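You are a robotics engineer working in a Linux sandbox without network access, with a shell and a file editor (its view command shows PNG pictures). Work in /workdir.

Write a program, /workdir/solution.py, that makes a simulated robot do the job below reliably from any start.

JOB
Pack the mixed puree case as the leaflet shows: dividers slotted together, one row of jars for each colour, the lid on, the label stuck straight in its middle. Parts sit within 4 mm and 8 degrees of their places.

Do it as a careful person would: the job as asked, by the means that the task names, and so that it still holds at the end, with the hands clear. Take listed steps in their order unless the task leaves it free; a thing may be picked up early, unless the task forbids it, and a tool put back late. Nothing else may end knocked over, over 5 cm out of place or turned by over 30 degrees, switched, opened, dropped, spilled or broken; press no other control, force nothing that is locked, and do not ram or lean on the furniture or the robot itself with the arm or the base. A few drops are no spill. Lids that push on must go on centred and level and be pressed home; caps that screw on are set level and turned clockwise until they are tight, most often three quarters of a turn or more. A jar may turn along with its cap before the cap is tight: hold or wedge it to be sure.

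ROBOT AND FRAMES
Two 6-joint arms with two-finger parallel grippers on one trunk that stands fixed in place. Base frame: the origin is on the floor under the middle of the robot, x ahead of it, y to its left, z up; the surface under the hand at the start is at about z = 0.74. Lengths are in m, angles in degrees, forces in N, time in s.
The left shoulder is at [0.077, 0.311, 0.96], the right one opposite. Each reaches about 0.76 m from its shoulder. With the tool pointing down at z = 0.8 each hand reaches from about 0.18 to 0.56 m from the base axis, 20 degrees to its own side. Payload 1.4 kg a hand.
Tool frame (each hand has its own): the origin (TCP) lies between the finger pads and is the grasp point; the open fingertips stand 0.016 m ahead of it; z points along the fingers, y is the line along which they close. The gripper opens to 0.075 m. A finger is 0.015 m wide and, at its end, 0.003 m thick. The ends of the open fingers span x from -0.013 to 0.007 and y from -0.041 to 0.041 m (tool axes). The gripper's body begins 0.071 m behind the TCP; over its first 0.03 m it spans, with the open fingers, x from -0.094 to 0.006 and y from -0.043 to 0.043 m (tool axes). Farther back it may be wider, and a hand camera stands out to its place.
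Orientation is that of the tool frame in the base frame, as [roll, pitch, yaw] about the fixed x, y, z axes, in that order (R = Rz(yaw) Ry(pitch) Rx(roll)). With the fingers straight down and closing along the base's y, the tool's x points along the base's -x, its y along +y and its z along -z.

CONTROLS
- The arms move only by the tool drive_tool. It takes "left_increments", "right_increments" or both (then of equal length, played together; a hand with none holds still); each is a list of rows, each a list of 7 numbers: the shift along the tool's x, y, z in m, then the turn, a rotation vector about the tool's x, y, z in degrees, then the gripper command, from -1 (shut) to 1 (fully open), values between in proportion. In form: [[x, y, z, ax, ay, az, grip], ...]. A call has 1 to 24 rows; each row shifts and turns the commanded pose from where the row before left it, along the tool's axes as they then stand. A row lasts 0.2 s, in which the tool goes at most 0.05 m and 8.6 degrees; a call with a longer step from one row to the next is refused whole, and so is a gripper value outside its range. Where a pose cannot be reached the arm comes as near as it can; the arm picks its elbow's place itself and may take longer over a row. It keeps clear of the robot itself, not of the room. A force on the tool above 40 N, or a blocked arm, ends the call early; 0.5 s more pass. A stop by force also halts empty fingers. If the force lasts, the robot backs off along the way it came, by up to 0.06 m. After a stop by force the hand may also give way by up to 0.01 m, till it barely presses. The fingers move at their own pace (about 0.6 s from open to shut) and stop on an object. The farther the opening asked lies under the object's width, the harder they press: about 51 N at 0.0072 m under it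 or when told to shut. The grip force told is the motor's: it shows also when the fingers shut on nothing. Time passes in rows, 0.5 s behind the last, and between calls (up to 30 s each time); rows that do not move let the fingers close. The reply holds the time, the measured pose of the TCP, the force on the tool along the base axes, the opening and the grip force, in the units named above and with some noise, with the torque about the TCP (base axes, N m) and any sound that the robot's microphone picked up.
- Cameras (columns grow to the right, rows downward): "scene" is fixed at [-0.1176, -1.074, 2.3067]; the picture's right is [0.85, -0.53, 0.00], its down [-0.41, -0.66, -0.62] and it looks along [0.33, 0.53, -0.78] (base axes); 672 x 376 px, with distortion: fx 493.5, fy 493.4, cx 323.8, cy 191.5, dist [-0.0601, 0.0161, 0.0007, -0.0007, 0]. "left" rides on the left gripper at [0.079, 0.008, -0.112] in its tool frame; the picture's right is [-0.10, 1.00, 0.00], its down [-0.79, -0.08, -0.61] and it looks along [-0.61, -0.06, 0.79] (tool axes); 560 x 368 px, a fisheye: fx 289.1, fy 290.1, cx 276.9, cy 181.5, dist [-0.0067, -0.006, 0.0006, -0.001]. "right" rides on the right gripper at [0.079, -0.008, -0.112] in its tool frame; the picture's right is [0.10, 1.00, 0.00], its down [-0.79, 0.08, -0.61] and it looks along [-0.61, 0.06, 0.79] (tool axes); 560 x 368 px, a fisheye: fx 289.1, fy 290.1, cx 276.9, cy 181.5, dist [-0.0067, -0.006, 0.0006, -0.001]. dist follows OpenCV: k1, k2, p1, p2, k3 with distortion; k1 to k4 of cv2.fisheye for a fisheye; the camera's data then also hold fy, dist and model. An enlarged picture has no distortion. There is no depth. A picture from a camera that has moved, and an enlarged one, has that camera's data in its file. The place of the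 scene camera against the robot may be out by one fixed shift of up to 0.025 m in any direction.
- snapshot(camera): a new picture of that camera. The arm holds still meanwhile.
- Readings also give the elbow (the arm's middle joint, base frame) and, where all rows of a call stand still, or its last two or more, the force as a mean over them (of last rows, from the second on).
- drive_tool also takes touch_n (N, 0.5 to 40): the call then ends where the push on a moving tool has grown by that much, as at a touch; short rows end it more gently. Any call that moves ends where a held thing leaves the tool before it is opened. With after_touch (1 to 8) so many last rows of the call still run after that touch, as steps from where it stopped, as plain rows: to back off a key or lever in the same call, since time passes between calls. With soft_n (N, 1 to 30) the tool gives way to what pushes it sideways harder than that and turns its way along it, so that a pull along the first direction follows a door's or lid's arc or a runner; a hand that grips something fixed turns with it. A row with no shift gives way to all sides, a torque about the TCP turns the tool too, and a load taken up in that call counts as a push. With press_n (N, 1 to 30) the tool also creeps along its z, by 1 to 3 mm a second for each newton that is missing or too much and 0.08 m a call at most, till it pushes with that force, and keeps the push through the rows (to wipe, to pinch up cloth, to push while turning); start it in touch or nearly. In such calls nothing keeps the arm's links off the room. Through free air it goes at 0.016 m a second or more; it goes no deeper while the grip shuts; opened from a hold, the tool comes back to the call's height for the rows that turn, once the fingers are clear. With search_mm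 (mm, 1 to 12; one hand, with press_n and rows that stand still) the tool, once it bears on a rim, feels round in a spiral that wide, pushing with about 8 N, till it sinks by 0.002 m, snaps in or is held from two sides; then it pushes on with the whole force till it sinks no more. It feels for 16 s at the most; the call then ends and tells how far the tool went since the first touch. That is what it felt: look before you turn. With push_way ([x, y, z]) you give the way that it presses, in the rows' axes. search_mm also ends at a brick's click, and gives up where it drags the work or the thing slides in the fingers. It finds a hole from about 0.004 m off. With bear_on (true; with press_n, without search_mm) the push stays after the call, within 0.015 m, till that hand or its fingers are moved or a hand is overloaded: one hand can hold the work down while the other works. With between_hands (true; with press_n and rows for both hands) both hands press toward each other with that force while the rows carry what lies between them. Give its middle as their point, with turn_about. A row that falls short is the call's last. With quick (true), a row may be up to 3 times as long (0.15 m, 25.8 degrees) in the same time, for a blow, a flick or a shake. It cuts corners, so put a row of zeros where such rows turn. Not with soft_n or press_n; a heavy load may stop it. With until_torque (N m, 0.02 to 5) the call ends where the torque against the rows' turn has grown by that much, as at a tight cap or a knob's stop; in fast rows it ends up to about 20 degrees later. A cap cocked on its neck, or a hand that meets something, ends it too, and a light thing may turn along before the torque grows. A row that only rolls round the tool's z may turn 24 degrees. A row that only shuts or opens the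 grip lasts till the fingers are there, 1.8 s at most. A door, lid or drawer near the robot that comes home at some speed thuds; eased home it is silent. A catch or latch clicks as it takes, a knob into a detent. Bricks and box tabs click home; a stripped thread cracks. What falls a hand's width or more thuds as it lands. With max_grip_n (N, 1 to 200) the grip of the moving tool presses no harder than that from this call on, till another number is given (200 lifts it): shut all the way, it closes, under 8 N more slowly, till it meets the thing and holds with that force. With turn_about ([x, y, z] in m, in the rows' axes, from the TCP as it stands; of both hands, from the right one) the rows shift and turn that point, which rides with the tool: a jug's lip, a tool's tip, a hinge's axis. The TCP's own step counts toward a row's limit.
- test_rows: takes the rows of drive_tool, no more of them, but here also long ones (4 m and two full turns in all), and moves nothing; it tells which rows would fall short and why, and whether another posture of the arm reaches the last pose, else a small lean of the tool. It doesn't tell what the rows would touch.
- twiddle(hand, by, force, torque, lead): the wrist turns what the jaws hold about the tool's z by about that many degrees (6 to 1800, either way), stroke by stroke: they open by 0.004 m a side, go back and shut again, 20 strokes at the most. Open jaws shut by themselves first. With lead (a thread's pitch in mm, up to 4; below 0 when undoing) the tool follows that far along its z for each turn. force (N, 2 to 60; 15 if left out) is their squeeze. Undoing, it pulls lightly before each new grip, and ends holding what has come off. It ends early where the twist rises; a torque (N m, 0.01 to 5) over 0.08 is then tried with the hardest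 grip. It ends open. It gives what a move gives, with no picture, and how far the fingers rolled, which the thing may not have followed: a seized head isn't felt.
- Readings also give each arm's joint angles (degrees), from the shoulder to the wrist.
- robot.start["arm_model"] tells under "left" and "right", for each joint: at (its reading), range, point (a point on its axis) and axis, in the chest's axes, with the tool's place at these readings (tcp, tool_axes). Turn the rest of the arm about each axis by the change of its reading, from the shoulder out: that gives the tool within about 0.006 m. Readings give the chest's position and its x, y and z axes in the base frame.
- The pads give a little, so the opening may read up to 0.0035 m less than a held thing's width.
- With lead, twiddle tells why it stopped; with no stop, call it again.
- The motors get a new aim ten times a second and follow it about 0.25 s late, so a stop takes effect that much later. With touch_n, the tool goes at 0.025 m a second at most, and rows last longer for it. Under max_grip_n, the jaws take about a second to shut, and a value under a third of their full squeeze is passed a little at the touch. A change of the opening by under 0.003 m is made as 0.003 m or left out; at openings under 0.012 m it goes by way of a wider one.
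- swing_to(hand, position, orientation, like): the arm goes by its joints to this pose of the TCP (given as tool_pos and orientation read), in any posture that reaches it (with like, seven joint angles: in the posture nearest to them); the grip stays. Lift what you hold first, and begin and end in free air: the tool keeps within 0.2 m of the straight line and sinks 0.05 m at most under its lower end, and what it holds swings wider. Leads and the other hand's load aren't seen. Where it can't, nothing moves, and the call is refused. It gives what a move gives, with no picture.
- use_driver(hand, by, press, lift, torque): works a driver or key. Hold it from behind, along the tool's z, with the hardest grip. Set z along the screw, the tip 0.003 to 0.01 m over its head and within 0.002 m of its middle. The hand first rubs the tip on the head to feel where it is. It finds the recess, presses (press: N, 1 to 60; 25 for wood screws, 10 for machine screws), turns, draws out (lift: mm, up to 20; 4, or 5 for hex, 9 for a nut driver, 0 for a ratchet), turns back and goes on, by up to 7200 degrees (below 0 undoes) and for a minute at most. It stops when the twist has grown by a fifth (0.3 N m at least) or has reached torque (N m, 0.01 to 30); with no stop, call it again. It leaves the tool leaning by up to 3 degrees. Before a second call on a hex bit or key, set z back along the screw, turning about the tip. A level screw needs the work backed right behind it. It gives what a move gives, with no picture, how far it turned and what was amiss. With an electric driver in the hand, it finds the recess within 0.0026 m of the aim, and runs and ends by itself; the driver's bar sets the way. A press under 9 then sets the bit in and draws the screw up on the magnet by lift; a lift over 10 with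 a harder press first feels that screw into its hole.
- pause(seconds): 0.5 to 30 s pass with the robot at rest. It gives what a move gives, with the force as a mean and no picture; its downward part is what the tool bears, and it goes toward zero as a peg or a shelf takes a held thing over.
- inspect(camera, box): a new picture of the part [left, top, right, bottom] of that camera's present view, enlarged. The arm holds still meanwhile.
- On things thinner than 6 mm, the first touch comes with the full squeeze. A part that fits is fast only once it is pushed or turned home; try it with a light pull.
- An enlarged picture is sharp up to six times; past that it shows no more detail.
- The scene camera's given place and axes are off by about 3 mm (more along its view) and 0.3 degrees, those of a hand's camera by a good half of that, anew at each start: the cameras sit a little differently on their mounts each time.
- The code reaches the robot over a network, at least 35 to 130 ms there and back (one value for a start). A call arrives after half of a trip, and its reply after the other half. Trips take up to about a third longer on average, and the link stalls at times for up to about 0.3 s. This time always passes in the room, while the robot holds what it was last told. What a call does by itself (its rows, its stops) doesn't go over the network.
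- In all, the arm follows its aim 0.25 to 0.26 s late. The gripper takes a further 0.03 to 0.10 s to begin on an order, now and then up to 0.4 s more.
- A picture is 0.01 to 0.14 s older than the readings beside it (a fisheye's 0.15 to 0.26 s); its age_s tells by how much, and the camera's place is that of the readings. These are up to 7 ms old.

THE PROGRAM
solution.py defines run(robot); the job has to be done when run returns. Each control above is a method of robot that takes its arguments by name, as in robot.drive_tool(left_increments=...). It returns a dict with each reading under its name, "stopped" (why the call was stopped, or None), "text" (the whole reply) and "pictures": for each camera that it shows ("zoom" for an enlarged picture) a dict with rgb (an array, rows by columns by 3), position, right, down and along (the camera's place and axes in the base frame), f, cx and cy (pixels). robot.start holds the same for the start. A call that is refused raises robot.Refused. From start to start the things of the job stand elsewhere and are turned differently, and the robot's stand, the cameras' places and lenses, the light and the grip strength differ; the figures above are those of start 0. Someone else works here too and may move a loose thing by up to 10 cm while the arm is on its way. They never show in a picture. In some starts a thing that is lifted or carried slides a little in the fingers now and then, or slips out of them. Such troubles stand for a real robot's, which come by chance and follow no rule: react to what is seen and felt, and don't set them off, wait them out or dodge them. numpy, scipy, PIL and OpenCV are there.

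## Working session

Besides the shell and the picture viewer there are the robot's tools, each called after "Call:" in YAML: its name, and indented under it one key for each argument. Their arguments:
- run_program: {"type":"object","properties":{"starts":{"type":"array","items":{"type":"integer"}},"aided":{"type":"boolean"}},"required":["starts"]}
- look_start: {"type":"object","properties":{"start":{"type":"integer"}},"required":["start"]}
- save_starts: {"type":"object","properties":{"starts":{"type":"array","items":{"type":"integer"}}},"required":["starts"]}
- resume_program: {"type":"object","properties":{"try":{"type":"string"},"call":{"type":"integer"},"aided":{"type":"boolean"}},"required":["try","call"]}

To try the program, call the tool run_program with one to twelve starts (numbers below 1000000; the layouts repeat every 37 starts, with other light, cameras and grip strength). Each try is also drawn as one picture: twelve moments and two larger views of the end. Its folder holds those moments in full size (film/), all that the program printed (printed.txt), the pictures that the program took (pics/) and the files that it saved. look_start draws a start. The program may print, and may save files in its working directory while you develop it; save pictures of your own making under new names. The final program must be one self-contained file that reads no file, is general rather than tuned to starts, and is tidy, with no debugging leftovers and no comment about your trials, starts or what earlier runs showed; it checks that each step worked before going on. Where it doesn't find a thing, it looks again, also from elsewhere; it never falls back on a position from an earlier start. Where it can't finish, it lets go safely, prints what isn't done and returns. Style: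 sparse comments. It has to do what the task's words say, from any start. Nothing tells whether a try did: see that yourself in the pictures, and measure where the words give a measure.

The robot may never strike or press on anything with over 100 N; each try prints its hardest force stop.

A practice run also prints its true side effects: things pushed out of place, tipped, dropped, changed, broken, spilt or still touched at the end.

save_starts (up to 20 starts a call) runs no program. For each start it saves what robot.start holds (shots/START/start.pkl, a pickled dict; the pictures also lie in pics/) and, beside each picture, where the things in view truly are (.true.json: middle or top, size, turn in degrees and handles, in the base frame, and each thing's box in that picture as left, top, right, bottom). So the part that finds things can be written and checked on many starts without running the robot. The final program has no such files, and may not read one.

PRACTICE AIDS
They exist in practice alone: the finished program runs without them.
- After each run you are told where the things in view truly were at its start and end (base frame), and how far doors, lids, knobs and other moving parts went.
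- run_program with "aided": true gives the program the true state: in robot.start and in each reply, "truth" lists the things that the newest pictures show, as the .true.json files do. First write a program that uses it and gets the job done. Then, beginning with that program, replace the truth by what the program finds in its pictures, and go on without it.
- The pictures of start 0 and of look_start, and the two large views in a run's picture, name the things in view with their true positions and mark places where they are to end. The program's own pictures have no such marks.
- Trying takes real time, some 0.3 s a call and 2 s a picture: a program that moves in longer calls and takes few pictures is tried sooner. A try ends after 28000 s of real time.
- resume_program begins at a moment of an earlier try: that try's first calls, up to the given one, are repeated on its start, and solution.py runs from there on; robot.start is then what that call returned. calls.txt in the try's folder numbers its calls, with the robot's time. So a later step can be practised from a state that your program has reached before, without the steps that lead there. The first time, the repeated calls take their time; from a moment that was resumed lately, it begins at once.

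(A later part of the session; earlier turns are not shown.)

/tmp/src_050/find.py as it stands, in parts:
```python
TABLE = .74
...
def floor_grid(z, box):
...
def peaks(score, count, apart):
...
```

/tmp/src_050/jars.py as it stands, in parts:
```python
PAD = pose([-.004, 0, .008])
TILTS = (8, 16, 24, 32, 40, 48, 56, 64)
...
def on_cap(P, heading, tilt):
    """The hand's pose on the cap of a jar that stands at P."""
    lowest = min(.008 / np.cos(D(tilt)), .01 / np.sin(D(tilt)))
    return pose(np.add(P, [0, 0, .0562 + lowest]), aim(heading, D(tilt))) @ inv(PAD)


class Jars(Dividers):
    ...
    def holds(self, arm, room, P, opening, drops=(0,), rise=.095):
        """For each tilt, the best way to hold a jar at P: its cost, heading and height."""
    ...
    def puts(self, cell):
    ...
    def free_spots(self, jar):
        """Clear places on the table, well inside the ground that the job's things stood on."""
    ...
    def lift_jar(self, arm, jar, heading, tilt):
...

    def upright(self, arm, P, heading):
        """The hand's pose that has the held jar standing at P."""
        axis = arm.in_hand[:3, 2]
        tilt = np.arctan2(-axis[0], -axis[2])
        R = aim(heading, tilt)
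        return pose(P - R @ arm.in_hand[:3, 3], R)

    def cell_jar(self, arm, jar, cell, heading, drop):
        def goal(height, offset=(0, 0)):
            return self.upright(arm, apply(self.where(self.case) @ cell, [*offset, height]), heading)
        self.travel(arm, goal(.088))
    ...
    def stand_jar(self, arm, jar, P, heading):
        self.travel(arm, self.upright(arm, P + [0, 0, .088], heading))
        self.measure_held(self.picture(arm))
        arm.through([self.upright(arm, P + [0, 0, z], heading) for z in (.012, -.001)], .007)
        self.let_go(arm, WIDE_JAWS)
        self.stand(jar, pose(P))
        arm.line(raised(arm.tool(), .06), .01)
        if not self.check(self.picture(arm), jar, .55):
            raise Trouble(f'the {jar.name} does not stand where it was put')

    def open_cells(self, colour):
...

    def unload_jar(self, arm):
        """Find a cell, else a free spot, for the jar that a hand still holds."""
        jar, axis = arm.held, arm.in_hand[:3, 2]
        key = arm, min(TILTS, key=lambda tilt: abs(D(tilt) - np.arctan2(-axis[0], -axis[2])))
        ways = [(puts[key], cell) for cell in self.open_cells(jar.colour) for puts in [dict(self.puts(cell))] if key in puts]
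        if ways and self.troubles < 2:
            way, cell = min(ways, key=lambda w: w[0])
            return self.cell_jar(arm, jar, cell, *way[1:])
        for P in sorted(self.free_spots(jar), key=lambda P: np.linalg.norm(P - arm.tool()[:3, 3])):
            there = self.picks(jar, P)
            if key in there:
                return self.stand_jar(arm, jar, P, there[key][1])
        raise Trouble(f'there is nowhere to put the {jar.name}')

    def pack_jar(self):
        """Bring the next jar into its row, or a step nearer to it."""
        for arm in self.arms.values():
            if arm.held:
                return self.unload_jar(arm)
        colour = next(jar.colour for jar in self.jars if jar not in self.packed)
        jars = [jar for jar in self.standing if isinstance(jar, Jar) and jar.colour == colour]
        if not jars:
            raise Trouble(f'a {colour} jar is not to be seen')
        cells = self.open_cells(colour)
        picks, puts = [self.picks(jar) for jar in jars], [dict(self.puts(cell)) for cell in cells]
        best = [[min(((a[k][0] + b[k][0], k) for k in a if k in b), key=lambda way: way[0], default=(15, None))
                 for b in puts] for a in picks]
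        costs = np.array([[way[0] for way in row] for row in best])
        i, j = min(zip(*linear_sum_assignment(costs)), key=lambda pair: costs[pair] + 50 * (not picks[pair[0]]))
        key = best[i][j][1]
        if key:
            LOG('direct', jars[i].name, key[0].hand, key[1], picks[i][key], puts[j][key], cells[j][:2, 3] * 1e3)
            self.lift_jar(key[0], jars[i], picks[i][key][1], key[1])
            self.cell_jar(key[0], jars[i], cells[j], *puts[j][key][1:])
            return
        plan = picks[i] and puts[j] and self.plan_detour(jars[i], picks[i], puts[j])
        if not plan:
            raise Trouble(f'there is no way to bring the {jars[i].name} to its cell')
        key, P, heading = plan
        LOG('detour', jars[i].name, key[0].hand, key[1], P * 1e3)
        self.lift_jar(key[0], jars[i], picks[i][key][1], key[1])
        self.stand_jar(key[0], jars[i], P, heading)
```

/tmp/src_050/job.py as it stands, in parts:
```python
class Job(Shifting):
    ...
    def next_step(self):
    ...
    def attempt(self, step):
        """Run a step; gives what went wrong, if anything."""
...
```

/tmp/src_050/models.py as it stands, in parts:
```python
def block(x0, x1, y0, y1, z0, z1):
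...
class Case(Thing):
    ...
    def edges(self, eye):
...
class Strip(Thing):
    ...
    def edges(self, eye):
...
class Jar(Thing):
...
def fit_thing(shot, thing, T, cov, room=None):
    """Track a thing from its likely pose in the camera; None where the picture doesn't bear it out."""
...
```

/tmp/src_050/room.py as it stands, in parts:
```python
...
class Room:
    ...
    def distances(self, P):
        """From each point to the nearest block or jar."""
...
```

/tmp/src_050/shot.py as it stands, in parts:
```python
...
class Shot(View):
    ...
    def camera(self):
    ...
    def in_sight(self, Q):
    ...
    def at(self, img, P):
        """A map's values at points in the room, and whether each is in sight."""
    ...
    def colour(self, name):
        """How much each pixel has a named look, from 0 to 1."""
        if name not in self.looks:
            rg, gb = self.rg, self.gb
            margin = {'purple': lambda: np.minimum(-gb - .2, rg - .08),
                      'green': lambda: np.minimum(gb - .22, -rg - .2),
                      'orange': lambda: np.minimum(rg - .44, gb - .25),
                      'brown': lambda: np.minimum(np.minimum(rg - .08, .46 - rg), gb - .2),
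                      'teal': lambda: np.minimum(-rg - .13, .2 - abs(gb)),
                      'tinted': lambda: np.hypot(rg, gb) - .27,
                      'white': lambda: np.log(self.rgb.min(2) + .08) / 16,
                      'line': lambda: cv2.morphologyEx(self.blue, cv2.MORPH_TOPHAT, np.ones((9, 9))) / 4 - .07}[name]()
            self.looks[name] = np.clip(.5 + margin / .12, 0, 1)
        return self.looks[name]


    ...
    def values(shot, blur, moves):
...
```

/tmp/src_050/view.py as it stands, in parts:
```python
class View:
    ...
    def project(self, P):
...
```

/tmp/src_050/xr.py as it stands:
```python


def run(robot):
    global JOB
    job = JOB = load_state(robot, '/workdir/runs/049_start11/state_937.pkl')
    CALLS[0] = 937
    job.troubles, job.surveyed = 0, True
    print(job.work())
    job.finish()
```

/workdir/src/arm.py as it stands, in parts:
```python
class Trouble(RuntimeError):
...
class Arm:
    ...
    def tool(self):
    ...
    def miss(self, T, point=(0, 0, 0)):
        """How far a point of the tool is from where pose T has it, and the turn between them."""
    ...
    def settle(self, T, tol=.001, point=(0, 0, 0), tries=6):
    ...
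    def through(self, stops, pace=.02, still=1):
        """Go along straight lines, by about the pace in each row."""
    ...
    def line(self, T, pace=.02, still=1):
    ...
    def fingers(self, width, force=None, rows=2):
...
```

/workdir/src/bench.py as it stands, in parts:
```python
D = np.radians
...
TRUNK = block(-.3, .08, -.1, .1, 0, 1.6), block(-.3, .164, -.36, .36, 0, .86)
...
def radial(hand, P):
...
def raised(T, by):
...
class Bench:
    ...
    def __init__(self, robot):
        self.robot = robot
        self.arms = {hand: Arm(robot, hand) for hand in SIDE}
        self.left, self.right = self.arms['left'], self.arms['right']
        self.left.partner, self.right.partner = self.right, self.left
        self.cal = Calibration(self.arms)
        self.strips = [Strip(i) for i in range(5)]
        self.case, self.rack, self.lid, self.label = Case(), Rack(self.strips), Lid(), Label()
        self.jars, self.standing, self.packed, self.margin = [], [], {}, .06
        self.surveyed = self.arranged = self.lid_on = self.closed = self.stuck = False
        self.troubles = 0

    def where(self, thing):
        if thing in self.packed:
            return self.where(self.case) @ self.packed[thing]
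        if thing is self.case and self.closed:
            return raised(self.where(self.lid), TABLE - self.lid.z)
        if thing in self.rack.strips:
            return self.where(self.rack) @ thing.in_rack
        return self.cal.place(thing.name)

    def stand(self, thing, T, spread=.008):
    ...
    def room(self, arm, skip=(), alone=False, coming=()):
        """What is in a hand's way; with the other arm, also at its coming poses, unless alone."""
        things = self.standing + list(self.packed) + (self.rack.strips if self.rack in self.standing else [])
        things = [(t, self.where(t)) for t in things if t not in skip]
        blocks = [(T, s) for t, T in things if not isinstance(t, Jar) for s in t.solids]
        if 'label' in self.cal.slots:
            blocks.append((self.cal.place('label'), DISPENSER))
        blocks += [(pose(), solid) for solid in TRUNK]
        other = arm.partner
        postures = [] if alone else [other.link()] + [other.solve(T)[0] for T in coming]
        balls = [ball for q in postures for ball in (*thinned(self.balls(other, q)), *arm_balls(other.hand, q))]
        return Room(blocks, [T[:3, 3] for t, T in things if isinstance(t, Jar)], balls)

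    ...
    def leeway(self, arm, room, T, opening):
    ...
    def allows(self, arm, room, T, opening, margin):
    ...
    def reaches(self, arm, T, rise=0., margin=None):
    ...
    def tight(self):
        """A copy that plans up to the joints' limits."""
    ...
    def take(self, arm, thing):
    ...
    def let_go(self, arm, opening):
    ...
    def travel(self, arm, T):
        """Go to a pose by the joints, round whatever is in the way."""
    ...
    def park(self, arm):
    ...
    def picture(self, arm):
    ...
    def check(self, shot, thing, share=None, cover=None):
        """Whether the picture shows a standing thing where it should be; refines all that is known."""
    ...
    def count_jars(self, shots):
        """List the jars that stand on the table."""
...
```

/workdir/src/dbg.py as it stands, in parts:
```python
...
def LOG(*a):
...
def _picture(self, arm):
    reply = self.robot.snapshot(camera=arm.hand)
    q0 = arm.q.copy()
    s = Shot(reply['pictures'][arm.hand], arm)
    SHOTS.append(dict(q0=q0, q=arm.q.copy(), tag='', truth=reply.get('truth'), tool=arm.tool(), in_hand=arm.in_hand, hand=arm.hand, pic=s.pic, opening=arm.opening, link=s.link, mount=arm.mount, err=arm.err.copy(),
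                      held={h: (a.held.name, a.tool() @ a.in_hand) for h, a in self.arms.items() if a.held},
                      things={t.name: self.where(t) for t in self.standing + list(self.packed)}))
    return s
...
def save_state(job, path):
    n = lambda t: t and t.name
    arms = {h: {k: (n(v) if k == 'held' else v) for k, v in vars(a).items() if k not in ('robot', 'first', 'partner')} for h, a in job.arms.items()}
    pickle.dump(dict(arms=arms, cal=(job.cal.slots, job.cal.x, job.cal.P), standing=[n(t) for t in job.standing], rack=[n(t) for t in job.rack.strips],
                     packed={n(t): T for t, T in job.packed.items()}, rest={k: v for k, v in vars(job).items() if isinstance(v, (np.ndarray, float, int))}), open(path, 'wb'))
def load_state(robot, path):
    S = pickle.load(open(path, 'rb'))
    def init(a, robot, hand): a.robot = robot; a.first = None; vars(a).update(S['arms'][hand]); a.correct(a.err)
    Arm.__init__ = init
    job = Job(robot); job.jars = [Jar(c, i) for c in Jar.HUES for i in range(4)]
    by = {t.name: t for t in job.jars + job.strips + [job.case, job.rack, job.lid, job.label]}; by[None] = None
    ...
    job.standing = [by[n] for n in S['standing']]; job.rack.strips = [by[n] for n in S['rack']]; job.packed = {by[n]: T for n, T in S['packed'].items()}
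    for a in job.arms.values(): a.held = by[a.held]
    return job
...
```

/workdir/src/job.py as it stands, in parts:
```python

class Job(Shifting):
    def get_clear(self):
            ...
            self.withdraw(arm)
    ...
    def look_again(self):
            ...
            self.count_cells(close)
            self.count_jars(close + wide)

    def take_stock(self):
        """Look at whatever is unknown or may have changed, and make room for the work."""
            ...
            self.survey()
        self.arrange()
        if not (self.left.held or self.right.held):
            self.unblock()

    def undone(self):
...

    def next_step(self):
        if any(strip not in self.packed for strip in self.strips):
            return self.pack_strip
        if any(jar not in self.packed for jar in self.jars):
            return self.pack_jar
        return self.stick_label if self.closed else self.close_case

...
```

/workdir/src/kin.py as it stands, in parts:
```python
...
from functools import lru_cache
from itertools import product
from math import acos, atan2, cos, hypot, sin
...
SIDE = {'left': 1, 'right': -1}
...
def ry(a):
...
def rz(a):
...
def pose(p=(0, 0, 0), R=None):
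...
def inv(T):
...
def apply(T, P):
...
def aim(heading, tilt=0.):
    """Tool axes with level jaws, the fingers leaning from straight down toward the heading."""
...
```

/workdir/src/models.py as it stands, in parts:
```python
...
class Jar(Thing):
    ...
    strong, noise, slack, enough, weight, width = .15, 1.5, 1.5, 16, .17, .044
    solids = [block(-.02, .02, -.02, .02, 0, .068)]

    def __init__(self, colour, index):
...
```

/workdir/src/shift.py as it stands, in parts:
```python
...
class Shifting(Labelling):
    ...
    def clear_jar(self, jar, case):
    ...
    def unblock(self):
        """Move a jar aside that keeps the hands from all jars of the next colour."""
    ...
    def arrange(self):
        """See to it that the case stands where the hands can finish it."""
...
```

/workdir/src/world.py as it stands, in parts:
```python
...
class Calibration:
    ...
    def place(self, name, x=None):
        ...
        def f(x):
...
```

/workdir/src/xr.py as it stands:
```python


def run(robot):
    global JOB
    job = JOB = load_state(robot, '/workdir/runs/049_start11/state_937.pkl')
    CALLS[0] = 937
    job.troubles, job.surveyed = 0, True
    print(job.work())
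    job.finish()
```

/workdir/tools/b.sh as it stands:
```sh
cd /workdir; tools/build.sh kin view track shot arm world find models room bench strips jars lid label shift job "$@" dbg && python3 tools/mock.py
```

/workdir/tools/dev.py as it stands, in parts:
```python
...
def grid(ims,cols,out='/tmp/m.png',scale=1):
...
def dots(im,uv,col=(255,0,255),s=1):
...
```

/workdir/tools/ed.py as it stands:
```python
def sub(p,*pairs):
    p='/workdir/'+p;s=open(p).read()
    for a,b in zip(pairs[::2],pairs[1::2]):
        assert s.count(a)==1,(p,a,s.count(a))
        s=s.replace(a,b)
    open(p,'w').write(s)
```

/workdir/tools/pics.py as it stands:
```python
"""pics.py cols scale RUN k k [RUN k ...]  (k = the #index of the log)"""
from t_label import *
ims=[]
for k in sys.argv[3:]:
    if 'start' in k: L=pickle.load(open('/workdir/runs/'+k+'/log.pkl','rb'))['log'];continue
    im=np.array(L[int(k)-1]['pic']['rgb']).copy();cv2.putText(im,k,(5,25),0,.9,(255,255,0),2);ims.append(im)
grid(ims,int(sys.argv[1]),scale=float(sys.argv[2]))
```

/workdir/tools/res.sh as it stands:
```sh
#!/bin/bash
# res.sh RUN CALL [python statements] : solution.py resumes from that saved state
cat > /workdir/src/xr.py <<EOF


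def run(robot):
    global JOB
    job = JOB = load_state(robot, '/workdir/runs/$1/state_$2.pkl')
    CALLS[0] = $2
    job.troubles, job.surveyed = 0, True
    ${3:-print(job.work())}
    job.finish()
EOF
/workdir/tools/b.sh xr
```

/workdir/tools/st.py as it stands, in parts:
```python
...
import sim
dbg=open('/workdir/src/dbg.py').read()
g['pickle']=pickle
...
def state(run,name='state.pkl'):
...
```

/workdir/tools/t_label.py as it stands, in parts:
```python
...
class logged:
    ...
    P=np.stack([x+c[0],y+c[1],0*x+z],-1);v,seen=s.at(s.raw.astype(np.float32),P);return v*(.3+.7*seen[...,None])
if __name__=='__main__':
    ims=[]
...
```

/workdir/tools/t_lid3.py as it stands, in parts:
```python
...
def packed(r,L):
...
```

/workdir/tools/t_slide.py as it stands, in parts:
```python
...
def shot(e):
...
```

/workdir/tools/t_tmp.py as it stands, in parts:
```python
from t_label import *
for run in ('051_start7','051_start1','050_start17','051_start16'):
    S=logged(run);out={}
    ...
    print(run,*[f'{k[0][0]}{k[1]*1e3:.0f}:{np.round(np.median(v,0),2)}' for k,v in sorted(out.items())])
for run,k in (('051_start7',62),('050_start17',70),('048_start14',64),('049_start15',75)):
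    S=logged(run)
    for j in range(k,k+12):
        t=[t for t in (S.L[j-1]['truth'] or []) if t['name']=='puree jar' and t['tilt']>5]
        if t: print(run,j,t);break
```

```bash
cd /workdir; cat > src/stray.py <<'EOF'


MIDDLE = .034
OUTLINE = np.array([(z - MIDDLE, s * (.0255 if z < .05 else .022), 0, s, 0)
                    for z in (.008, .016, .024, .032, .04, .046, .057, .061, .065) for s in (1, -1)] +
                   [(s * .0335, r * cos(t), s * r * sin(t), cos(t), s * sin(t))
                    for s, r in ((1, .0215), (-1, .0235)) for t in np.radians(range(24, 157, 22))])


def unit(v):
    return v / (np.linalg.norm(v, axis=-1, keepdims=True) + 1e-9)


def stray_map(shot, colour, known):
    """1 where a picture looks like a jar of that colour, -1 where not, 0 where a known jar explains it."""
    look = np.maximum(shot.colour(colour), shot.colour(colour + ' puree'))
    look = 2 * cv2.morphologyEx(look, cv2.MORPH_CLOSE, np.ones((5, 5))) - 1
    explained = np.zeros_like(look)
    for T in known:
        P = apply(inv(shot.camera()) @ T, np.concatenate([r * Jar.ROUND + [0, 0, z] for z, r in ((.07, .025), (.048, .028), (0, .028))]))
        if P[:, 2].min() > .01:
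            cv2.fillConvexPoly(explained, cv2.convexHull(shot.project(P).astype(np.int32)), 1)
    return np.minimum(look, 1 - explained)


def stray_places(views, count=4):
    """Points that the pictures agree to be in a jar."""
    P = np.array([floor_grid(TABLE + z, (.1, .85, -.62, .66))[::2, ::2] for z in np.arange(.026, .11, .016)])
    seen = [value * seen for value, seen in (shot.at(look, P) for shot, look in views)]
    score = np.array([cv2.blur(level, (5, 5)) for level in sum(seen) / (sum(map(abs, seen)) + 1)])
    return [P[np.argmax(score[:, i, j]), i, j] for i, j, value in peaks(score.max(0), count, .025) if value > .1]


def outline_match(shot, look, middles, axes, margin):
    """For many poses of a jar, how well the picture has it just inside its outline and not just outside."""
    ray = unit(middles - shot.camera()[:3, 3])
    side, facing = unit(np.cross(axes, ray)), (axes * ray).sum(1, keepdims=True)
    P = middles[:, None] + OUTLINE[:, :3] @ np.stack([axes, side, np.cross(axes, side) * np.sign(facing)], 1)
    out = unit(OUTLINE[:, 3:] @ np.stack([side * (abs(facing) + .01), np.cross(ray, side)], 1))
    inside, outside = [np.multiply(*shot.at(look, P + s * margin * out)) for s in (-1, 1)]
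    return (inside - outside).mean(1) / 2


def fit_stray(views, place):
    """The best match and the pose of a jar that lies about a place, in any direction."""
    rng = np.random.default_rng(0)
    views = [view for view in views if view[0].at(view[1], place[None])[1][0]]
    views = sorted(views, key=lambda view: np.linalg.norm(view[0].camera()[:3, 3] - place))[:6]

    def refine(best, stages):
        for margin, step, turn in stages:
            X = np.r_[best, best[rng.integers(len(best), size=1500)] + rng.normal(size=(1500, 6)) * np.repeat([step, turn], 3)]
            X[:, 3:] = unit(X[:, 3:])
            match = sum((outline_match(*view, X[:, :3], X[:, 3:], margin) for view in views), 0 * X[:, 0]) / max(len(views), 3)
            best = X[np.argsort(-match)[:30]]
        return match.max(), best
    rough = refine(np.r_[place, 0, 0, 1][None], [(.01, .01, 9), (.008, .005, .4), (.006, .003, .2)])[1][:1]
    fine = (.005, .003, .15), (.004, .002, .1), (.003, .001, .05), (.002, .0006, .03)
    match, best = max((refine(rough * [1, 1, 1, s, s, s], fine) for s in (1, -1)), key=lambda fit: fit[0])
    (x, y, z), middle = unit(best[:, 3:].mean(0)), best[:, :3].mean(0)
    return match, pose(middle, rz(atan2(y, x)) @ ry(acos(z))) @ pose([0, 0, -MIDDLE])
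EOF
cd tools; cat > e1.py <<'EOF'
from ed import sub
sub('src/shot.py', """                      'brown':""", """                      'purple puree': lambda: np.minimum(-gb - .09, rg - .09),
                      'green puree': lambda: np.minimum(gb - .45, .36 - rg),
                      'orange puree': lambda: np.minimum(rg - .37, gb - .4),
                      'brown':""")
EOF
python e1.py; cat > t_stray.py <<'EOF'
from t_label import *
import time
exec(open('/workdir/src/stray.py').read(),g);globals().update(g)
def test(run,ks,colour,draw=True):
    S=logged(run);shots=[S[k-1] for k in ks];known=[T for n,T in S.L[ks[-1]]['things'].items() if n.startswith(colour)] if ks[-1]<len(S) else []
    truth=[t for k in ks for t in (S.L[k-1]['truth'] or []) if t['name']=='puree jar' and t['tilt']>5][-1:]
    t=time.time();views=[(s,stray_map(s,colour,known)) for s in shots]
    fits=[(*fit_stray(views,P),P) for P in stray_places(views)]
    print(run,len(known),[(t['centre'],t['tilt']) for t in truth],'%.1fs'%(time.time()-t))
    for m,J,P in fits: print('   %.2f'%m,P,apply(J,[0,0,MIDDLE]),'tilt %.0f dir %.0f'%(np.degrees(acos(J[2,2])),np.degrees(atan2(J[1,2],J[0,2]))))
    m,J,P=max(fits,key=lambda f:f[0]);ims=[]
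    for s,look in sorted(views,key=lambda v:np.linalg.norm(v[0].camera()[:3,3]-P)):
        C=inv(s.camera())@J;uv,seen=s.in_sight(apply(C,[[0,0,MIDDLE]]))
        if not seen[0] or len(ims)>=4: continue
        im=cv2.resize(s.raw,None,fx=2,fy=2);dots(im,s.project(apply(C,Jar(colour,0).edges(inv(C)[:3,3])[:,:3])),(255,255,0),2)
        ims.append(cv2.getRectSubPix(im,(260,260),tuple(map(float,2*uv[0]))))
    return ims+[ims[0]*0]*(4-len(ims))
if __name__=='__main__':
    ims=test('051_start7',range(52,66),'purple')+test('050_start17',range(70,84),'purple')+test('048_start14',range(64,78),'purple')+test('049_start15',range(71,85),'purple')
    grid(ims,4)
EOF
OMP_NUM_THREADS=1 python t_stray.py
```

```text
051_start7 3 [([0.433, 0.51, 0.765], 91)] 1.5s
   0.69 [0.418 0.496 0.782] [0.428 0.51  0.766] tilt 90 dir 112
   0.69 [0.43  0.544 0.766] [0.428 0.51  0.766] tilt 89 dir 113
050_start17 3 [([0.411, -0.082, 0.807], 135)] 1.6s
   0.65 [ 0.406 -0.098  0.798] [ 0.404 -0.084  0.809] tilt 135 dir -103
   0.67 [ 0.412 -0.05   0.814] [ 0.404 -0.084  0.809] tilt 134 dir -104
048_start14 3 [] 2.4s
   0.53 [0.418 0.028 0.814] [0.422 0.016 0.815] tilt 67 dir -92
   0.59 [ 0.412 -0.02   0.83 ] [0.422 0.016 0.815] tilt 66 dir -92
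   0.33 [0.466 0.016 0.766] [0.427 0.019 0.806] tilt 120 dir -62
049_start15 3 [([0.581, 0.2, 0.765], 91)] 1.7s
   0.59 [0.562 0.19  0.766] [0.578 0.199 0.765] tilt 89 dir -9
   0.58 [0.604 0.214 0.766] [0.578 0.199 0.765] tilt 88 dir -9
```

View /tmp/m.png

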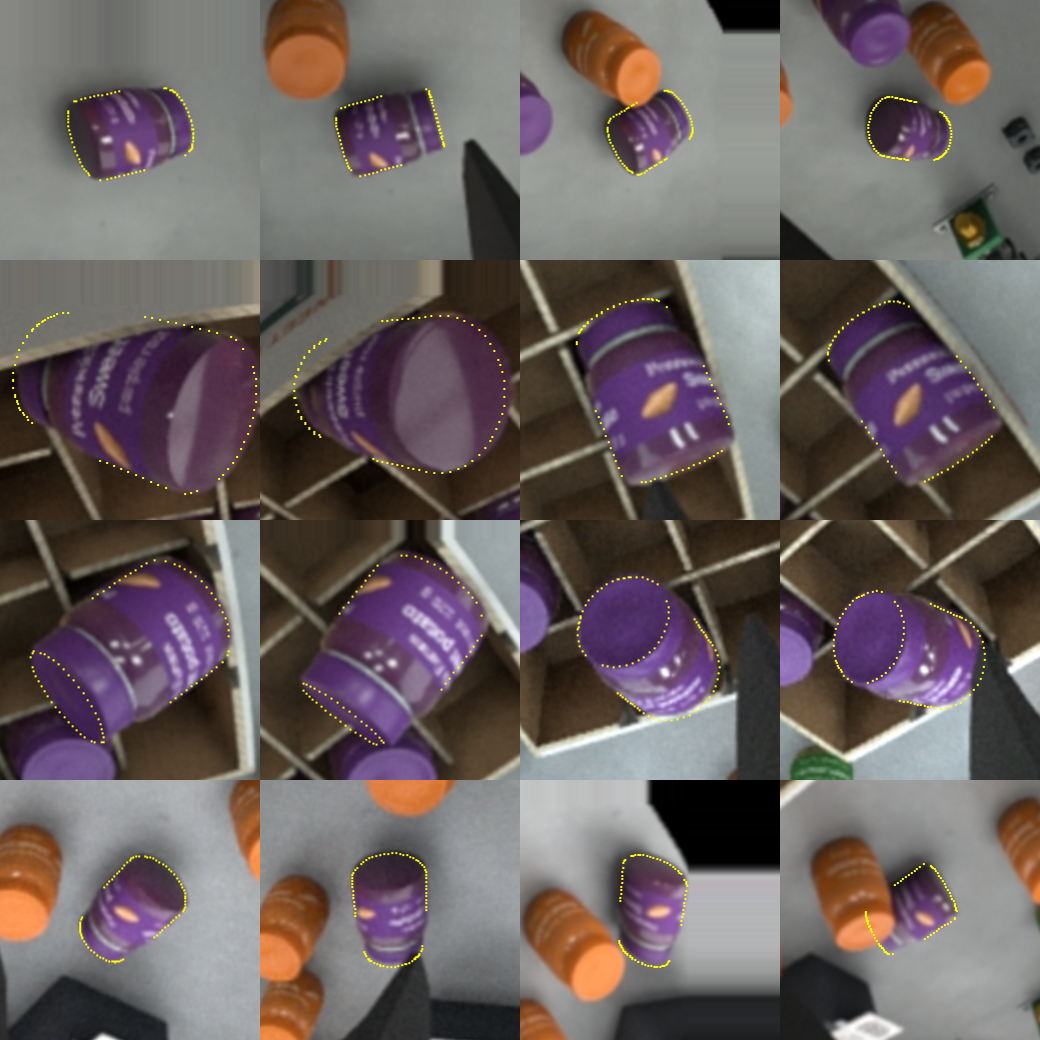

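```bash
cd /workdir; cat > src/right.py <<'EOF'


def stray_grips():
    """The hand's poses on a jar's cap and body, with the width there."""
    for height, turn, tilt in product((None, .036, .012), D(range(0, 360, 20)), D(range(-176, 180, 12))):
        if height:
            yield pose([0, 0, height], aim(turn, tilt)) @ inv(PAD), .051
        elif abs(tilt) < D(95):
            yield on_cap((0, 0, 0), turn, tilt), .044


def leaning(P, heading, lean):
    """The pose of a jar that touches the table at a lean, with its middle over P."""
    R = rz(heading) @ ry(lean)
    return pose([*(P - MIDDLE * R[:, 2])[:2], TABLE + max(r * abs(sin(lean)) - z * cos(lean) for z, r in Jar.PROFILE)], R)


class Righting(Shifting):
    """Stands a fallen jar up again, if need be after laying it down elsewhere."""

    def stray_views(self, jar, shots):
        known = [self.where(t) for t in (*self.standing, *self.packed, *self.strays)
                 if isinstance(t, Jar) and t.colour == jar.colour and t is not jar]
        return [(shot, stray_map(shot, jar.colour, known)) for shot in shots]

    def find_strays(self, shots):
        """Find the jars that stand neither on the table nor in their rows."""
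        self.strays = {}
        for jar in self.jars:
            if jar not in self.standing and jar not in self.packed:
                views = self.stray_views(jar, shots)
                match, T = max((fit_stray(views, P) for P in stray_places(views)), key=lambda fit: fit[0], default=(0, None))
                LOG('note', 'stray', jar.name, match, T)
                if match > .3:
                    self.strays[jar] = T

    def stray_picks(self, arm, jar, T, gone=()):
        """The ways to take a jar that lies at T: cost, grip and opening."""
        room = self.room(arm, [jar, *gone], True)
        for G, width in stray_grips():
            H = T @ G
            if H[2, 2] < -.35 and abs(H[2, 1]) < .6 and self.reaches(arm, H, .07) and self.reaches(arm, H @ BEHIND):
                for spare in (.02, .012, .006):
                    if all(self.allows(arm, room, P, width + spare, .0015) for P in (H, H @ BEHIND, raised(H, .03))):
                        yield abs(H[2, 1]) + .01 / spare + .002 / self.leeway(arm, room, H, width + spare), G, width + spare
                        break

    def rests(self, arm, jar, in_hand, spots, leans):
        """The ways to set a jar down: cost, spot, heading and lean."""
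        room, way = self.room(arm, [jar], True), np.sign(held_tilt(in_hand))
        for lean, P, turn in product(way * D(leans), spots, D([0, 45, -45, 80, -80, 110, -110])):
            heading = radial(arm.hand, P) + turn
            H = carrying(in_hand, leaning(P, heading, lean)[:3, 3], heading, lean)
            if self.reaches(arm, H, .06) and self.allows(arm, room, H, .071, .004):
                yield abs(lean) * 3, P, heading, lean

    def handy_spots(self, arm, jar):
        """Free spots, those with the most room and an easy reach first."""
        room = self.room(arm, [jar], True)
        return sorted(self.free_spots(jar), key=lambda P: abs(np.hypot(P[0] - .06, P[1] - .3 * SIDE[arm.hand]) - .38) / 3
                      - min(room.distances(P[None] + [0, 0, .03])[0], .1))[:60:2]

    def plan_righting(self, jar, T, arms, gone=(), at_once=False):
        """The hand, grip and opening that stand a jar up, or else lay it where that can be done."""
        picks = sorted(((*way, arm) for arm in arms for way in self.stray_picks(arm, jar, T, gone)), key=lambda way: way[0])
        spots, found, plans = {arm: self.handy_spots(arm, jar) for arm in arms}, {}, []
        for cost, G, opening, arm in picks:
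            key = arm, round(held_tilt(inv(G)), 2), round(G[2, 3], 3)
            if key not in found:
                found[key] = next(self.rests(arm, jar, inv(G), spots[arm], LEANS), None)
            if found[key]:
                plans.append((cost + found[key][0], arm, G, opening))
        if plans or at_once:
            return min(plans, key=lambda plan: plan[0])[1:] if plans else None
        return next(((arm, G, opening) for _, G, opening, arm in picks[:12] if self.plan_laying(arm, jar, inv(G))), None)

    def plan_laying(self, arm, jar, in_hand):
        ways = self.rests(arm, jar, in_hand, self.handy_spots(arm, jar), [90])
        return next((way for way in islice(ways, 8) if self.plan_righting(jar, leaning(*way[1:]), [arm], at_once=True)), None)

    def set_down(self, arm):
        """Stand the held jar on a free spot, else lay it there."""
        jar = arm.held
        way = next(self.rests(arm, jar, arm.in_hand, self.handy_spots(arm, jar), LEANS), None)
        way = way or self.plan_laying(arm, jar, arm.in_hand)
        if not way:
            raise Trouble(f'there is nowhere to put the {jar.name}')
        T = leaning(*way[1:])
        LOG('note', 'set down', way[1] * 1e3, np.degrees([way[2] - radial(arm.hand, way[1]), way[3], held_tilt(arm.in_hand)]))
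        H = carrying(arm.in_hand, T[:3, 3], *way[2:])
        self.travel(arm, raised(H, .06))
        LOG('droop', self.picture(arm).hand)
        arm.through([raised(H, .012), raised(H, -.002)], .006)
        self.let_go(arm, .071)
        if T[2, 2] > .5:
            self.stand(jar, pose(T[:3, 3]))
        else:
            self.strays[jar] = T
        arm.line(raised(arm.tool(), .06), .01)
        if jar in self.standing and not self.check(self.look(arm, way[1] + [0, 0, .04], .2, 0, 35), jar, .55):
            raise Trouble(f'the {jar.name} does not stand where it was put')

    def sight_stray(self, arm, jar):
        arm.fingers(.075)
        P = apply(self.strays[jar], [0, 0, MIDDLE])
        shots = [self.look(arm, P, .2, turn, lean) for turn, lean in ((-60, 30), (0, 15), (60, 30))]
        views = self.stray_views(jar, shots)
        match, T = max((fit_stray(views, P) for P in [P] + stray_places(views, 2)), key=lambda fit: fit[0])
        LOG('note', 'sighted', jar.name, match, T)
        if match < .3:
            raise Trouble(f'the fallen {jar.name} is not where it was')
        self.strays[jar] = T

    def right_jar(self):
        jar = next(iter(self.strays))
        arms = list(self.arms.values())
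        plan = self.plan_righting(jar, self.strays[jar], arms)
        if not plan:
            for other in sorted(self.standing, key=lambda t: np.linalg.norm((self.where(t) - self.strays[jar])[:3, 3]))[:3]:
                if isinstance(other, Jar) and self.plan_righting(jar, self.strays[jar], arms, [other]):
                    return self.clear_jar(other, self.where(self.case))
            plan = self.tight().plan_righting(jar, self.strays[jar], arms)
        if plan:
            self.park(plan[0].partner)
            self.sight_stray(plan[0], jar)
            plan = next(filter(None, (bench.plan_righting(jar, self.strays[jar], plan[:1]) for bench in (self, self.tight()))), None)
        if not plan:
            raise Trouble(f'there is no way to take the fallen {jar.name}')
        arm, G, opening = plan
        LOG('note', 'righting', arm.hand, self.strays[jar] @ G, G, opening)
        arm.fingers(opening)
        self.travel(arm, self.strays[jar] @ G @ BEHIND)
        shot = self.picture(arm)
        fit = fit_thing(shot, jar, inv(shot.camera()) @ self.strays[jar], np.diag([.002, .002, .002, .02, .02, 0]) ** 2)
        LOG('refit', fit)
        if fit and fit['share'] > .5:
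            self.strays[jar] = shot.camera() @ fit['T']
        H = self.strays[jar] @ G
        arm.line(H, .005)
        arm.settle(H, .0015)
        width = arm.fingers(0, 50, 4)
        LOG('width', width, arm.miss(H)[0] * 1e3)
        if not .04 < width < .054:
            arm.fingers(opening, rows=3)
            arm.line(H @ BEHIND, .006)
            raise Trouble(f'the fingers missed the fallen {jar.name}')
        self.take(arm, jar)
        del self.strays[jar]
        arm.came = [H @ BEHIND, H, raised(H, .07)]
        arm.line(raised(arm.tool(), .07), .008)
        self.set_down(arm)
EOF
cd tools; cat > e1.py <<'EOF'
from ed import sub
sub('src/right.py', "\n\ndef stray_grips():", "\n\nBEHIND, LEANS = pose([0, 0, -.05]), (0, 8, 16, 22)\n\n\ndef stray_grips():")
sub('src/kin.py', "from itertools import product", "from itertools import islice, product")
sub('src/bench.py', "self.jars, self.standing, self.packed, self.margin = [], [], {}, .06", "self.jars, self.standing, self.packed, self.strays, self.margin = [], [], {}, {}, .06",
"""        if thing is self.case and self.closed:""", """        if thing in self.strays:
            return self.strays[thing]
        if thing is self.case and self.closed:""",
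"""        blocks += [(pose(), solid) for solid in TRUNK]
""", """        blocks += [(pose(), solid) for solid in TRUNK] + [(T, t.hull) for t, T in self.strays.items() if t not in skip]
""")
sub('src/models.py', "    solids = [block(-.02, .02, -.02, .02, 0, .068)]\n", "    solids, hull = [block(-.02, .02, -.02, .02, 0, .068)], block(-.0255, .0255, -.0255, .0255, 0, .068)\n")
sub('src/jars.py', "    lowest = min(.008 / np.cos(D(tilt)), .01 / np.sin(D(tilt)))\n    return pose(np.add(P, [0, 0, .0562 + lowest]), aim(heading, D(tilt))) @ inv(PAD)\n",
"""    lowest = 1 / max(cos(D(tilt)) / .008, abs(sin(D(tilt))) / .01)
    return pose(np.add(P, [0, 0, .0562 + lowest]), aim(heading, D(tilt))) @ inv(PAD)


def held_tilt(in_hand):
    return atan2(-in_hand[0, 2], -in_hand[2, 2])


def carrying(in_hand, P, heading, lean=0.):
    \"\"\"The hand's pose that has a held jar's foot at P, the jar leaning toward the heading.\"\"\"
    R = aim(heading, held_tilt(in_hand) - lean)
    return pose(P - R @ in_hand[:3, 3], R)
""",
"""    def upright(self, arm, P, heading):
        \"\"\"The hand's pose that has the held jar standing at P.\"\"\"
        axis = arm.in_hand[:3, 2]
        tilt = np.arctan2(-axis[0], -axis[2])
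        R = aim(heading, tilt)
        return pose(P - R @ arm.in_hand[:3, 3], R)

""", "",
"return self.upright(arm, apply(", "return carrying(arm.in_hand, apply(",
"self.travel(arm, self.upright(arm, P + [0, 0, .088], heading))", "self.travel(arm, carrying(arm.in_hand, P + [0, 0, .088], heading))",
"[self.upright(arm, P + [0, 0, z], heading)", "[carrying(arm.in_hand, P + [0, 0, z], heading)",
"""        for arm in self.arms.values():
            if arm.held:
                return self.unload_jar(arm)
""", "")
s=open('/workdir/src/jars.py').read()
a,b=s.index("    def unload_jar"),s.index("    def pack_jar")
open('/workdir/src/jars.py','w').write(s[:a]+s[b:])
sub('src/right.py', "    def sight_stray(", '''    def unload_jar(self):
        """Find a cell, else a free spot, for the jar that a hand still holds."""
        arm = self.left if isinstance(self.left.held, Jar) else self.right
        jar, tilt = arm.held, np.degrees(held_tilt(arm.in_hand))
        key = arm, min(TILTS, key=lambda usual: abs(usual - tilt))
        due = next(thing for thing in self.strips + self.jars if thing not in self.packed)
        if self.troubles < 2 and abs(key[1] - tilt) < 8 and arm.opening < .047 and due.name.startswith(jar.colour) and not self.strays:
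            ways = [(puts[key], cell) for cell in self.open_cells(jar.colour) for puts in [dict(self.puts(cell))] if key in puts]
            if ways:
                way, cell = min(ways, key=lambda w: w[0])
                return self.cell_jar(arm, jar, cell, *way[1:])
        self.set_down(arm)

    def sight_stray(''',
"""        elif abs(tilt) < D(95):
            yield on_cap((0, 0, 0), turn, tilt), .044""", """        elif abs(tilt) < 95:
            yield on_cap((0, 0, 0), turn, tilt), .044""", "D(range(-176, 180, 12))):", "range(-176, 180, 12)):", "aim(turn, tilt)) @ inv(PAD), .051", "aim(turn, D(tilt))) @ inv(PAD), .051")
sub('src/job.py', "class Job(Shifting):", "class Job(Righting):",
"""            self.count_jars(close + wide)
""", """            self.count_jars(close + wide)
            self.find_strays(close + wide)
""",
"""        self.arrange()
        if not (self.left.held or self.right.held):
            self.unblock()
""", """        if not self.strays:
            self.arrange()
        if not (self.strays or self.left.held or self.right.held):
            self.unblock()
""",
"""    def next_step(self):
""", """    def next_step(self):
        if any(isinstance(arm.held, Jar) for arm in self.arms.values()):
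            return self.unload_jar
        if self.strays and not self.right.held:
            return self.right_jar
""")
sub('src/dbg.py', "packed={n(t): T for t, T in job.packed.items()},", "packed={n(t): T for t, T in job.packed.items()}, strays={n(t): T for t, T in job.strays.items()},",
"    for a in job.arms.values(): a.held", "    job.strays = {by[n]: T for n, T in S.get('strays', {}).items()}\n    for a in job.arms.values(): a.held",
"for t in self.standing + list(self.packed)}", "for t in self.standing + list(self.packed) + list(self.strays)}")
EOF
python e1.py; sed -i 's/models room bench strips jars lid label shift job/models room stray bench strips jars lid label shift right job/' b.sh; ./b.sh x3
cat > t_right.py <<'EOF'
from st import *
import time
def show(job,jar):
    t=time.time();T=job.strays[jar];out=[]
    plan=job.plan_righting(jar,T,list(job.arms.values()))
    if not plan: return 'NONE %.1fs'%(time.time()-t)
    arm,G,o=plan;H=T@G;w=next(job.rests(arm,jar,inv(G),job.handy_spots(arm,jar),LEANS),None)
    return '%s r%.0f h%.0f o%.0f %s %.1fs'%(arm.hand[0],np.degrees(held_tilt(inv(G))),apply(G,PAD[:3,3])[2]*1e3,o*1e3,'lean%.0f'%np.degrees(w[3]) if w else 'LAY',time.time()-t)
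def J(m,tilt,d): return pose(m,rz(D(d))@ry(D(tilt)))@pose([0,0,-MIDDLE])
for run,f,m,tilt,d in (('051_start7','state.pkl',[.428,.51,.766],90,112),('050_start17','state.pkl',[.404,-.084,.809],135,-103),('048_start14','state.pkl',[.422,.016,.815],67,-92),('049_start15','state.pkl',[.578,.199,.765],90,-9)):
    job=state(run,f);jar=[j for j in job.jars if j not in job.standing and j not in job.packed][0]
    job.strays[jar]=J(m,tilt,d);print(run,show(job,jar),len(job.free_spots(jar)))
    if tilt==90:
        for d in range(0,360,45): job.strays[jar]=J(m,tilt,d);print('   ',d,show(job,jar))
EOF
OMP_NUM_THREADS=1 timeout 500 python t_right.py
```

```text
ok
051_start7 l r52 h36 o71 lean0 2.0s 32
    0 l r88 h66 o64 lean22 0.8s
    45 l r88 h66 o64 lean22 0.7s
    90 l r76 h67 o64 lean8 1.4s
    135 l r52 h69 o64 lean0 2.2s
    180 l r-56 h36 o71 lean-0 1.2s
    225 l r-68 h67 o64 lean-0 1.0s
    270 l r-56 h36 o71 lean-0 2.1s
    315 l r76 h67 o64 lean8 1.9s
050_start17 r r-128 h12 o71 LAY 17.2s 59
048_start14 r r-20 h65 o64 lean-0 1.6s 36
049_start15 l r100 h12 o71 LAY 1.8s 53
    0 l r112 h12 o71 LAY 1.8s
    45 l r112 h36 o71 LAY 2.4s
    90 l r-44 h12 o71 lean-8 3.2s
    135 l r-68 h67 o64 lean-0 0.6s
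    180 l r-68 h67 o64 lean-0 0.6s
    225 l r-56 h12 o71 lean-16 1.9s
    270 l r-80 h66 o64 lean-8 2.6s
    315 l r100 h12 o71 LAY 1.9s
```

```bash
cd /workdir; tools/res.sh 051_start7 299 "job.troubles = 1; print(job.attempt(job.take_stock)); [print(job.attempt(job.next_step())) for _ in range(2)]"
```

```text
ok
```

Call:
resume_program:
  try: "051_start7"
  call: 299
  aided: true

```text
start 7: the program ran to its end; ended at 661 s after 106 calls; force stops 0; side effects: none; picture: runs/052_start7/film.png
truly, at the start (base frame, m): puree case middle [0.356, -0.059, 0.777], turned -176.0 degrees; long divider strip middle [0.263, -0.35, 0.772], turned -79.0 degrees; long divider strip middle [0.293, -0.345, 0.772], turned -79.0 degrees; short divider strip middle [0.322, -0.339, 0.773], turned -79.0 degrees; short divider strip middle [0.352, -0.333, 0.773], turned -79.0 degrees; short divider strip middle [0.381, -0.327, 0.773], turned -79.0 degrees; puree jar middle [0.476, 0.328, 0.774], turned 78.0 degrees; puree jar middle [0.359, 0.449, 0.774], turned -79.0 degrees; puree jar middle [0.307, 0.211, 0.774], turned -81.0 degrees; puree jar middle [0.568, -0.131, 0.774], turned -127.0 degrees; puree jar middle [0.263, 0.385, 0.774], turned 118.0 degrees; puree jar middle [0.317, 0.13, 0.774], turned -134.0 degrees; puree jar middle [0.465, 0.235, 0.774], turned 43.0 degrees; puree jar middle [0.539, 0.063, 0.774], turned 12.0 degrees; puree jar middle [0.455, 0.453, 0.774], turned -152.0 degrees; puree jar middle [0.385, 0.351, 0.774], turned -159.0 degrees
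truly, at the end (base frame, m): puree case middle [0.355, -0.033, 0.777], turned 160.0 degrees; long divider strip middle [0.346, -0.061, 0.77], turned -20.0 degrees; long divider strip middle [0.366, -0.007, 0.77], turned -20.0 degrees; short divider strip middle [0.302, -0.014, 0.769], turned 71.0 degrees; short divider strip middle [0.356, -0.034, 0.769], turned 69.0 degrees; short divider strip middle [0.41, -0.053, 0.769], turned 69.0 degrees; puree jar middle [0.476, 0.328, 0.774], turned 78.0 degrees; puree jar middle [0.359, 0.449, 0.774], turned -79.0 degrees; puree jar middle [0.307, 0.211, 0.774], turned -81.0 degrees; puree jar middle [0.568, -0.131, 0.774], turned -127.0 degrees; puree jar middle [0.263, 0.385, 0.774], turned 118.0 degrees; puree jar middle [0.317, 0.13, 0.774], turned -134.0 degrees; puree jar middle [0.465, 0.235, 0.774], turned 43.0 degrees; puree jar middle [0.539, 0.063, 0.774], turned 12.0 degrees; puree jar middle [0.457, 0.42, 0.774], turned 46.0 degrees; puree jar middle [0.348, 0.03, 0.778], turned 93.0 degrees
None
None
None
```

```bash
cd /workdir; grep -vE " (cap|check|sink|text) " runs/052_start7/log.txt | cut -c1-200 | head -30; cd tools; python - <<'EOF'
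from t_label import *
S=logged('052_start7')
for k in range(14,len(S)):
    t=[(t['centre'],t['tilt']) for t in (S.L[k]['truth'] or []) if t['name']=='puree jar' and (t['tilt']>2 or t['centre'][2]>.785)]
    h=[(np.round(apply(T,[0,0,.034]),3),round(np.degrees(acos(T[2,2])))) for n,T in S.L[k]['held'].values()]
    print(k+1,t,h)
EOF
python pics.py 3 .7 052_start7 15 16 18 19 20 21
```

```text
#14/335 note stray purple jar 4 0.7134 (0.4408 0.4780 0.7649|[ -0.   89.6 112.5])
#17/342 note sighted purple jar 4 0.8157 (0.4389 0.4771 0.7697|[-180.    84.9  -69.7])
#17/342 note righting left (0.4154 0.5406 0.7726|[180.  -31.1 -69.7]) (-0.0089 0.0000 0.0672|[180.  64. 180.]) 0.064
#18/345 refit n44/67 odd2.4 d[ 2.8  0.2 -3.8] [-0.2 -0.5  0. ]
#18/351 width 0.0448 [ 0.6  1.  -0.2]
#19/353 note set down [450. 425. 740.] [-45.    0.   63.9]
#20/356 droop left
#21/362 direct purple jar 2 left 16 (0.08 0.155 0) (1.29 -1.64 0) [-28.5  57. ]
#24/370 width 0.0448
#26/374 slide [1.  0.1 0. ] 0.481 0.6039
15 [([0.433, 0.51, 0.765], 91)] []
16 [([0.433, 0.51, 0.765], 91)] []
17 [([0.433, 0.51, 0.765], 91)] []
18 [([0.433, 0.51, 0.765], 91)] []
19 [([0.433, 0.508, 0.765], 91)] []
20 [([0.449, 0.428, 0.83], 3)] [(array([0.444, 0.426, 0.83 ]), 2)]
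21 [] []
22 [] []
23 [] []
24 [] []
25 [] []
26 [([0.346, 0.025, 0.865], 0)] [(array([0.34 , 0.024, 0.867]), 0)]
27 [] []
```

View /tmp/m.png

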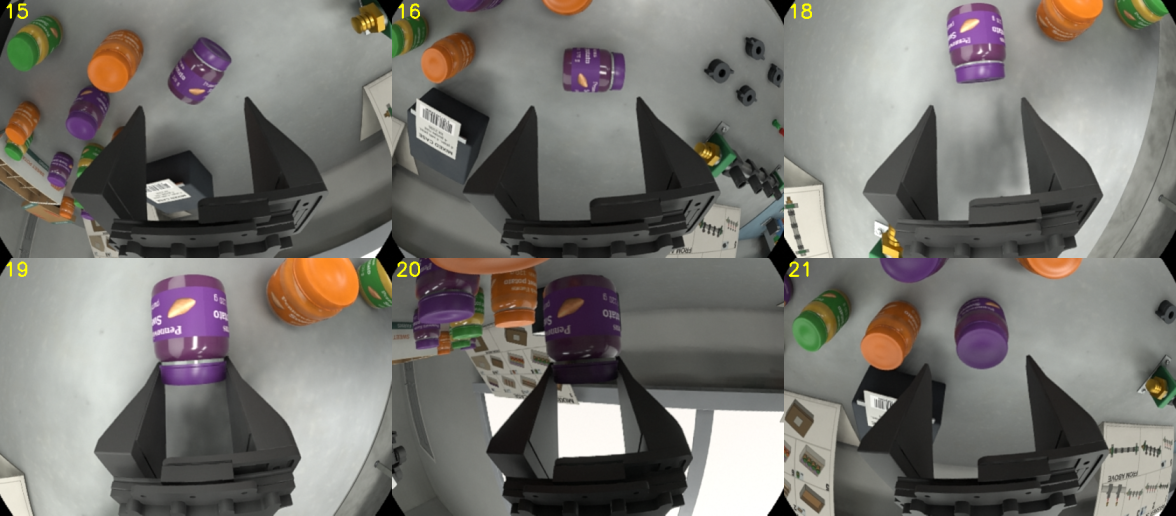

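```bash
cd /workdir; cat > src/xt.py <<'EOF'


def drops(job, seed, n, over=.6):
    rng = np.random.default_rng(seed)
    for k in range(n):
        jars = [j for j in job.jars if j in job.standing and job.picks(j)]
        if not jars: break
        jar = jars[rng.integers(len(jars))]
        (arm, tilt), way = min(job.picks(jar).items(), key=lambda kv: kv[1][0])
        def drop():
            job.lift_jar(arm, jar, way[1], tilt)
            for _ in range(200):
                if rng.random() < over:
                    P, lean = apply(job.where(job.case), [rng.uniform(-.11, .11), rng.uniform(-.085, .085), .09]), 0
                else:
                    spots = job.free_spots(jar)
                    P, lean = spots[rng.integers(len(spots))] + [*rng.normal(0, .008, 2), .05], D(rng.choice([-45, 45]))
                H = carrying(arm.in_hand, P, radial(arm.hand, P) + rng.uniform(-1.5, 1.5), lean)
                if job.allows(arm, job.room(arm), H, .06, .01): break
            job.travel(arm, H)
            LOG('note', 'DROP', k, jar.name, P * 1e3, lean)
            job.let_go(arm, .066)
        job.troubles = 0
        out = [job.attempt(drop)]
        job.troubles, why = 1, True
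        for _ in range(5):
            why = why and job.attempt(job.take_stock)
            missing = [j for j in job.jars if j not in job.standing and j not in job.packed]
            if not why and not missing: break
            why = why or (job.attempt(job.next_step()) if job.strays or job.left.held or job.right.held else 'missing')
            out.append(why)
            job.troubles += bool(why)
        LOG('note', 'RESULT', k, out, len(job.packed))
        if missing: break
EOF
cd tools; sed -i 's#/workdir/tools/b.sh xr#/workdir/tools/b.sh xt xr#' res.sh; cat > e1.py <<'EOF'
from ed import sub
sub('src/stray.py', """    return match, pose(middle,""", """    if middle[2] < TABLE + .032 and abs(z) < .2:
        middle[2], z = TABLE + .0255, 0
    return match, pose(middle,""")
sub('src/right.py', "((-60, 30), (0, 15), (60, 30))", "((-70, 45), (70, 45), (0, 15))")
EOF
python e1.py; ls ../runs/051_start18 | grep state_ | tr '\n' ' '; grep " state " ../runs/051_start18/log.txt | tr '\n' ' '
```

```text
state_0.pkl state_132.pkl state_177.pkl state_229.pkl state_273.pkl state_277.pkl state_354.pkl state_399.pkl state_444.pkl state_483.pkl state_537.pkl state_588.pkl state_630.pkl state_670.pkl state_711.pkl state_763.pkl state_802.pkl state_851.pkl state_88.pkl state_910.pkl state_935.pkl #0/0 state 7 #23/88 state 18 #28/132 state 17 #33/177 state 16 #38/229 state 15 #43/273 state 14 #44/277 state 14 #64/354 state 13 #70/399 state 12 #76/444 state 11 #82/483 state 10 #88/537 state 9 #94/588 state 8 #100/630 state 7 #106/670 state 6 #112/711 state 5 #118/763 state 4 #124/802 state 3 #130/851 state 2 #139/910 state 1 #142/935 state 1 
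```

```bash
cd /workdir; tools/res.sh 051_start18 444 "drops(job, 1, 8)"
```

```text
ok
```

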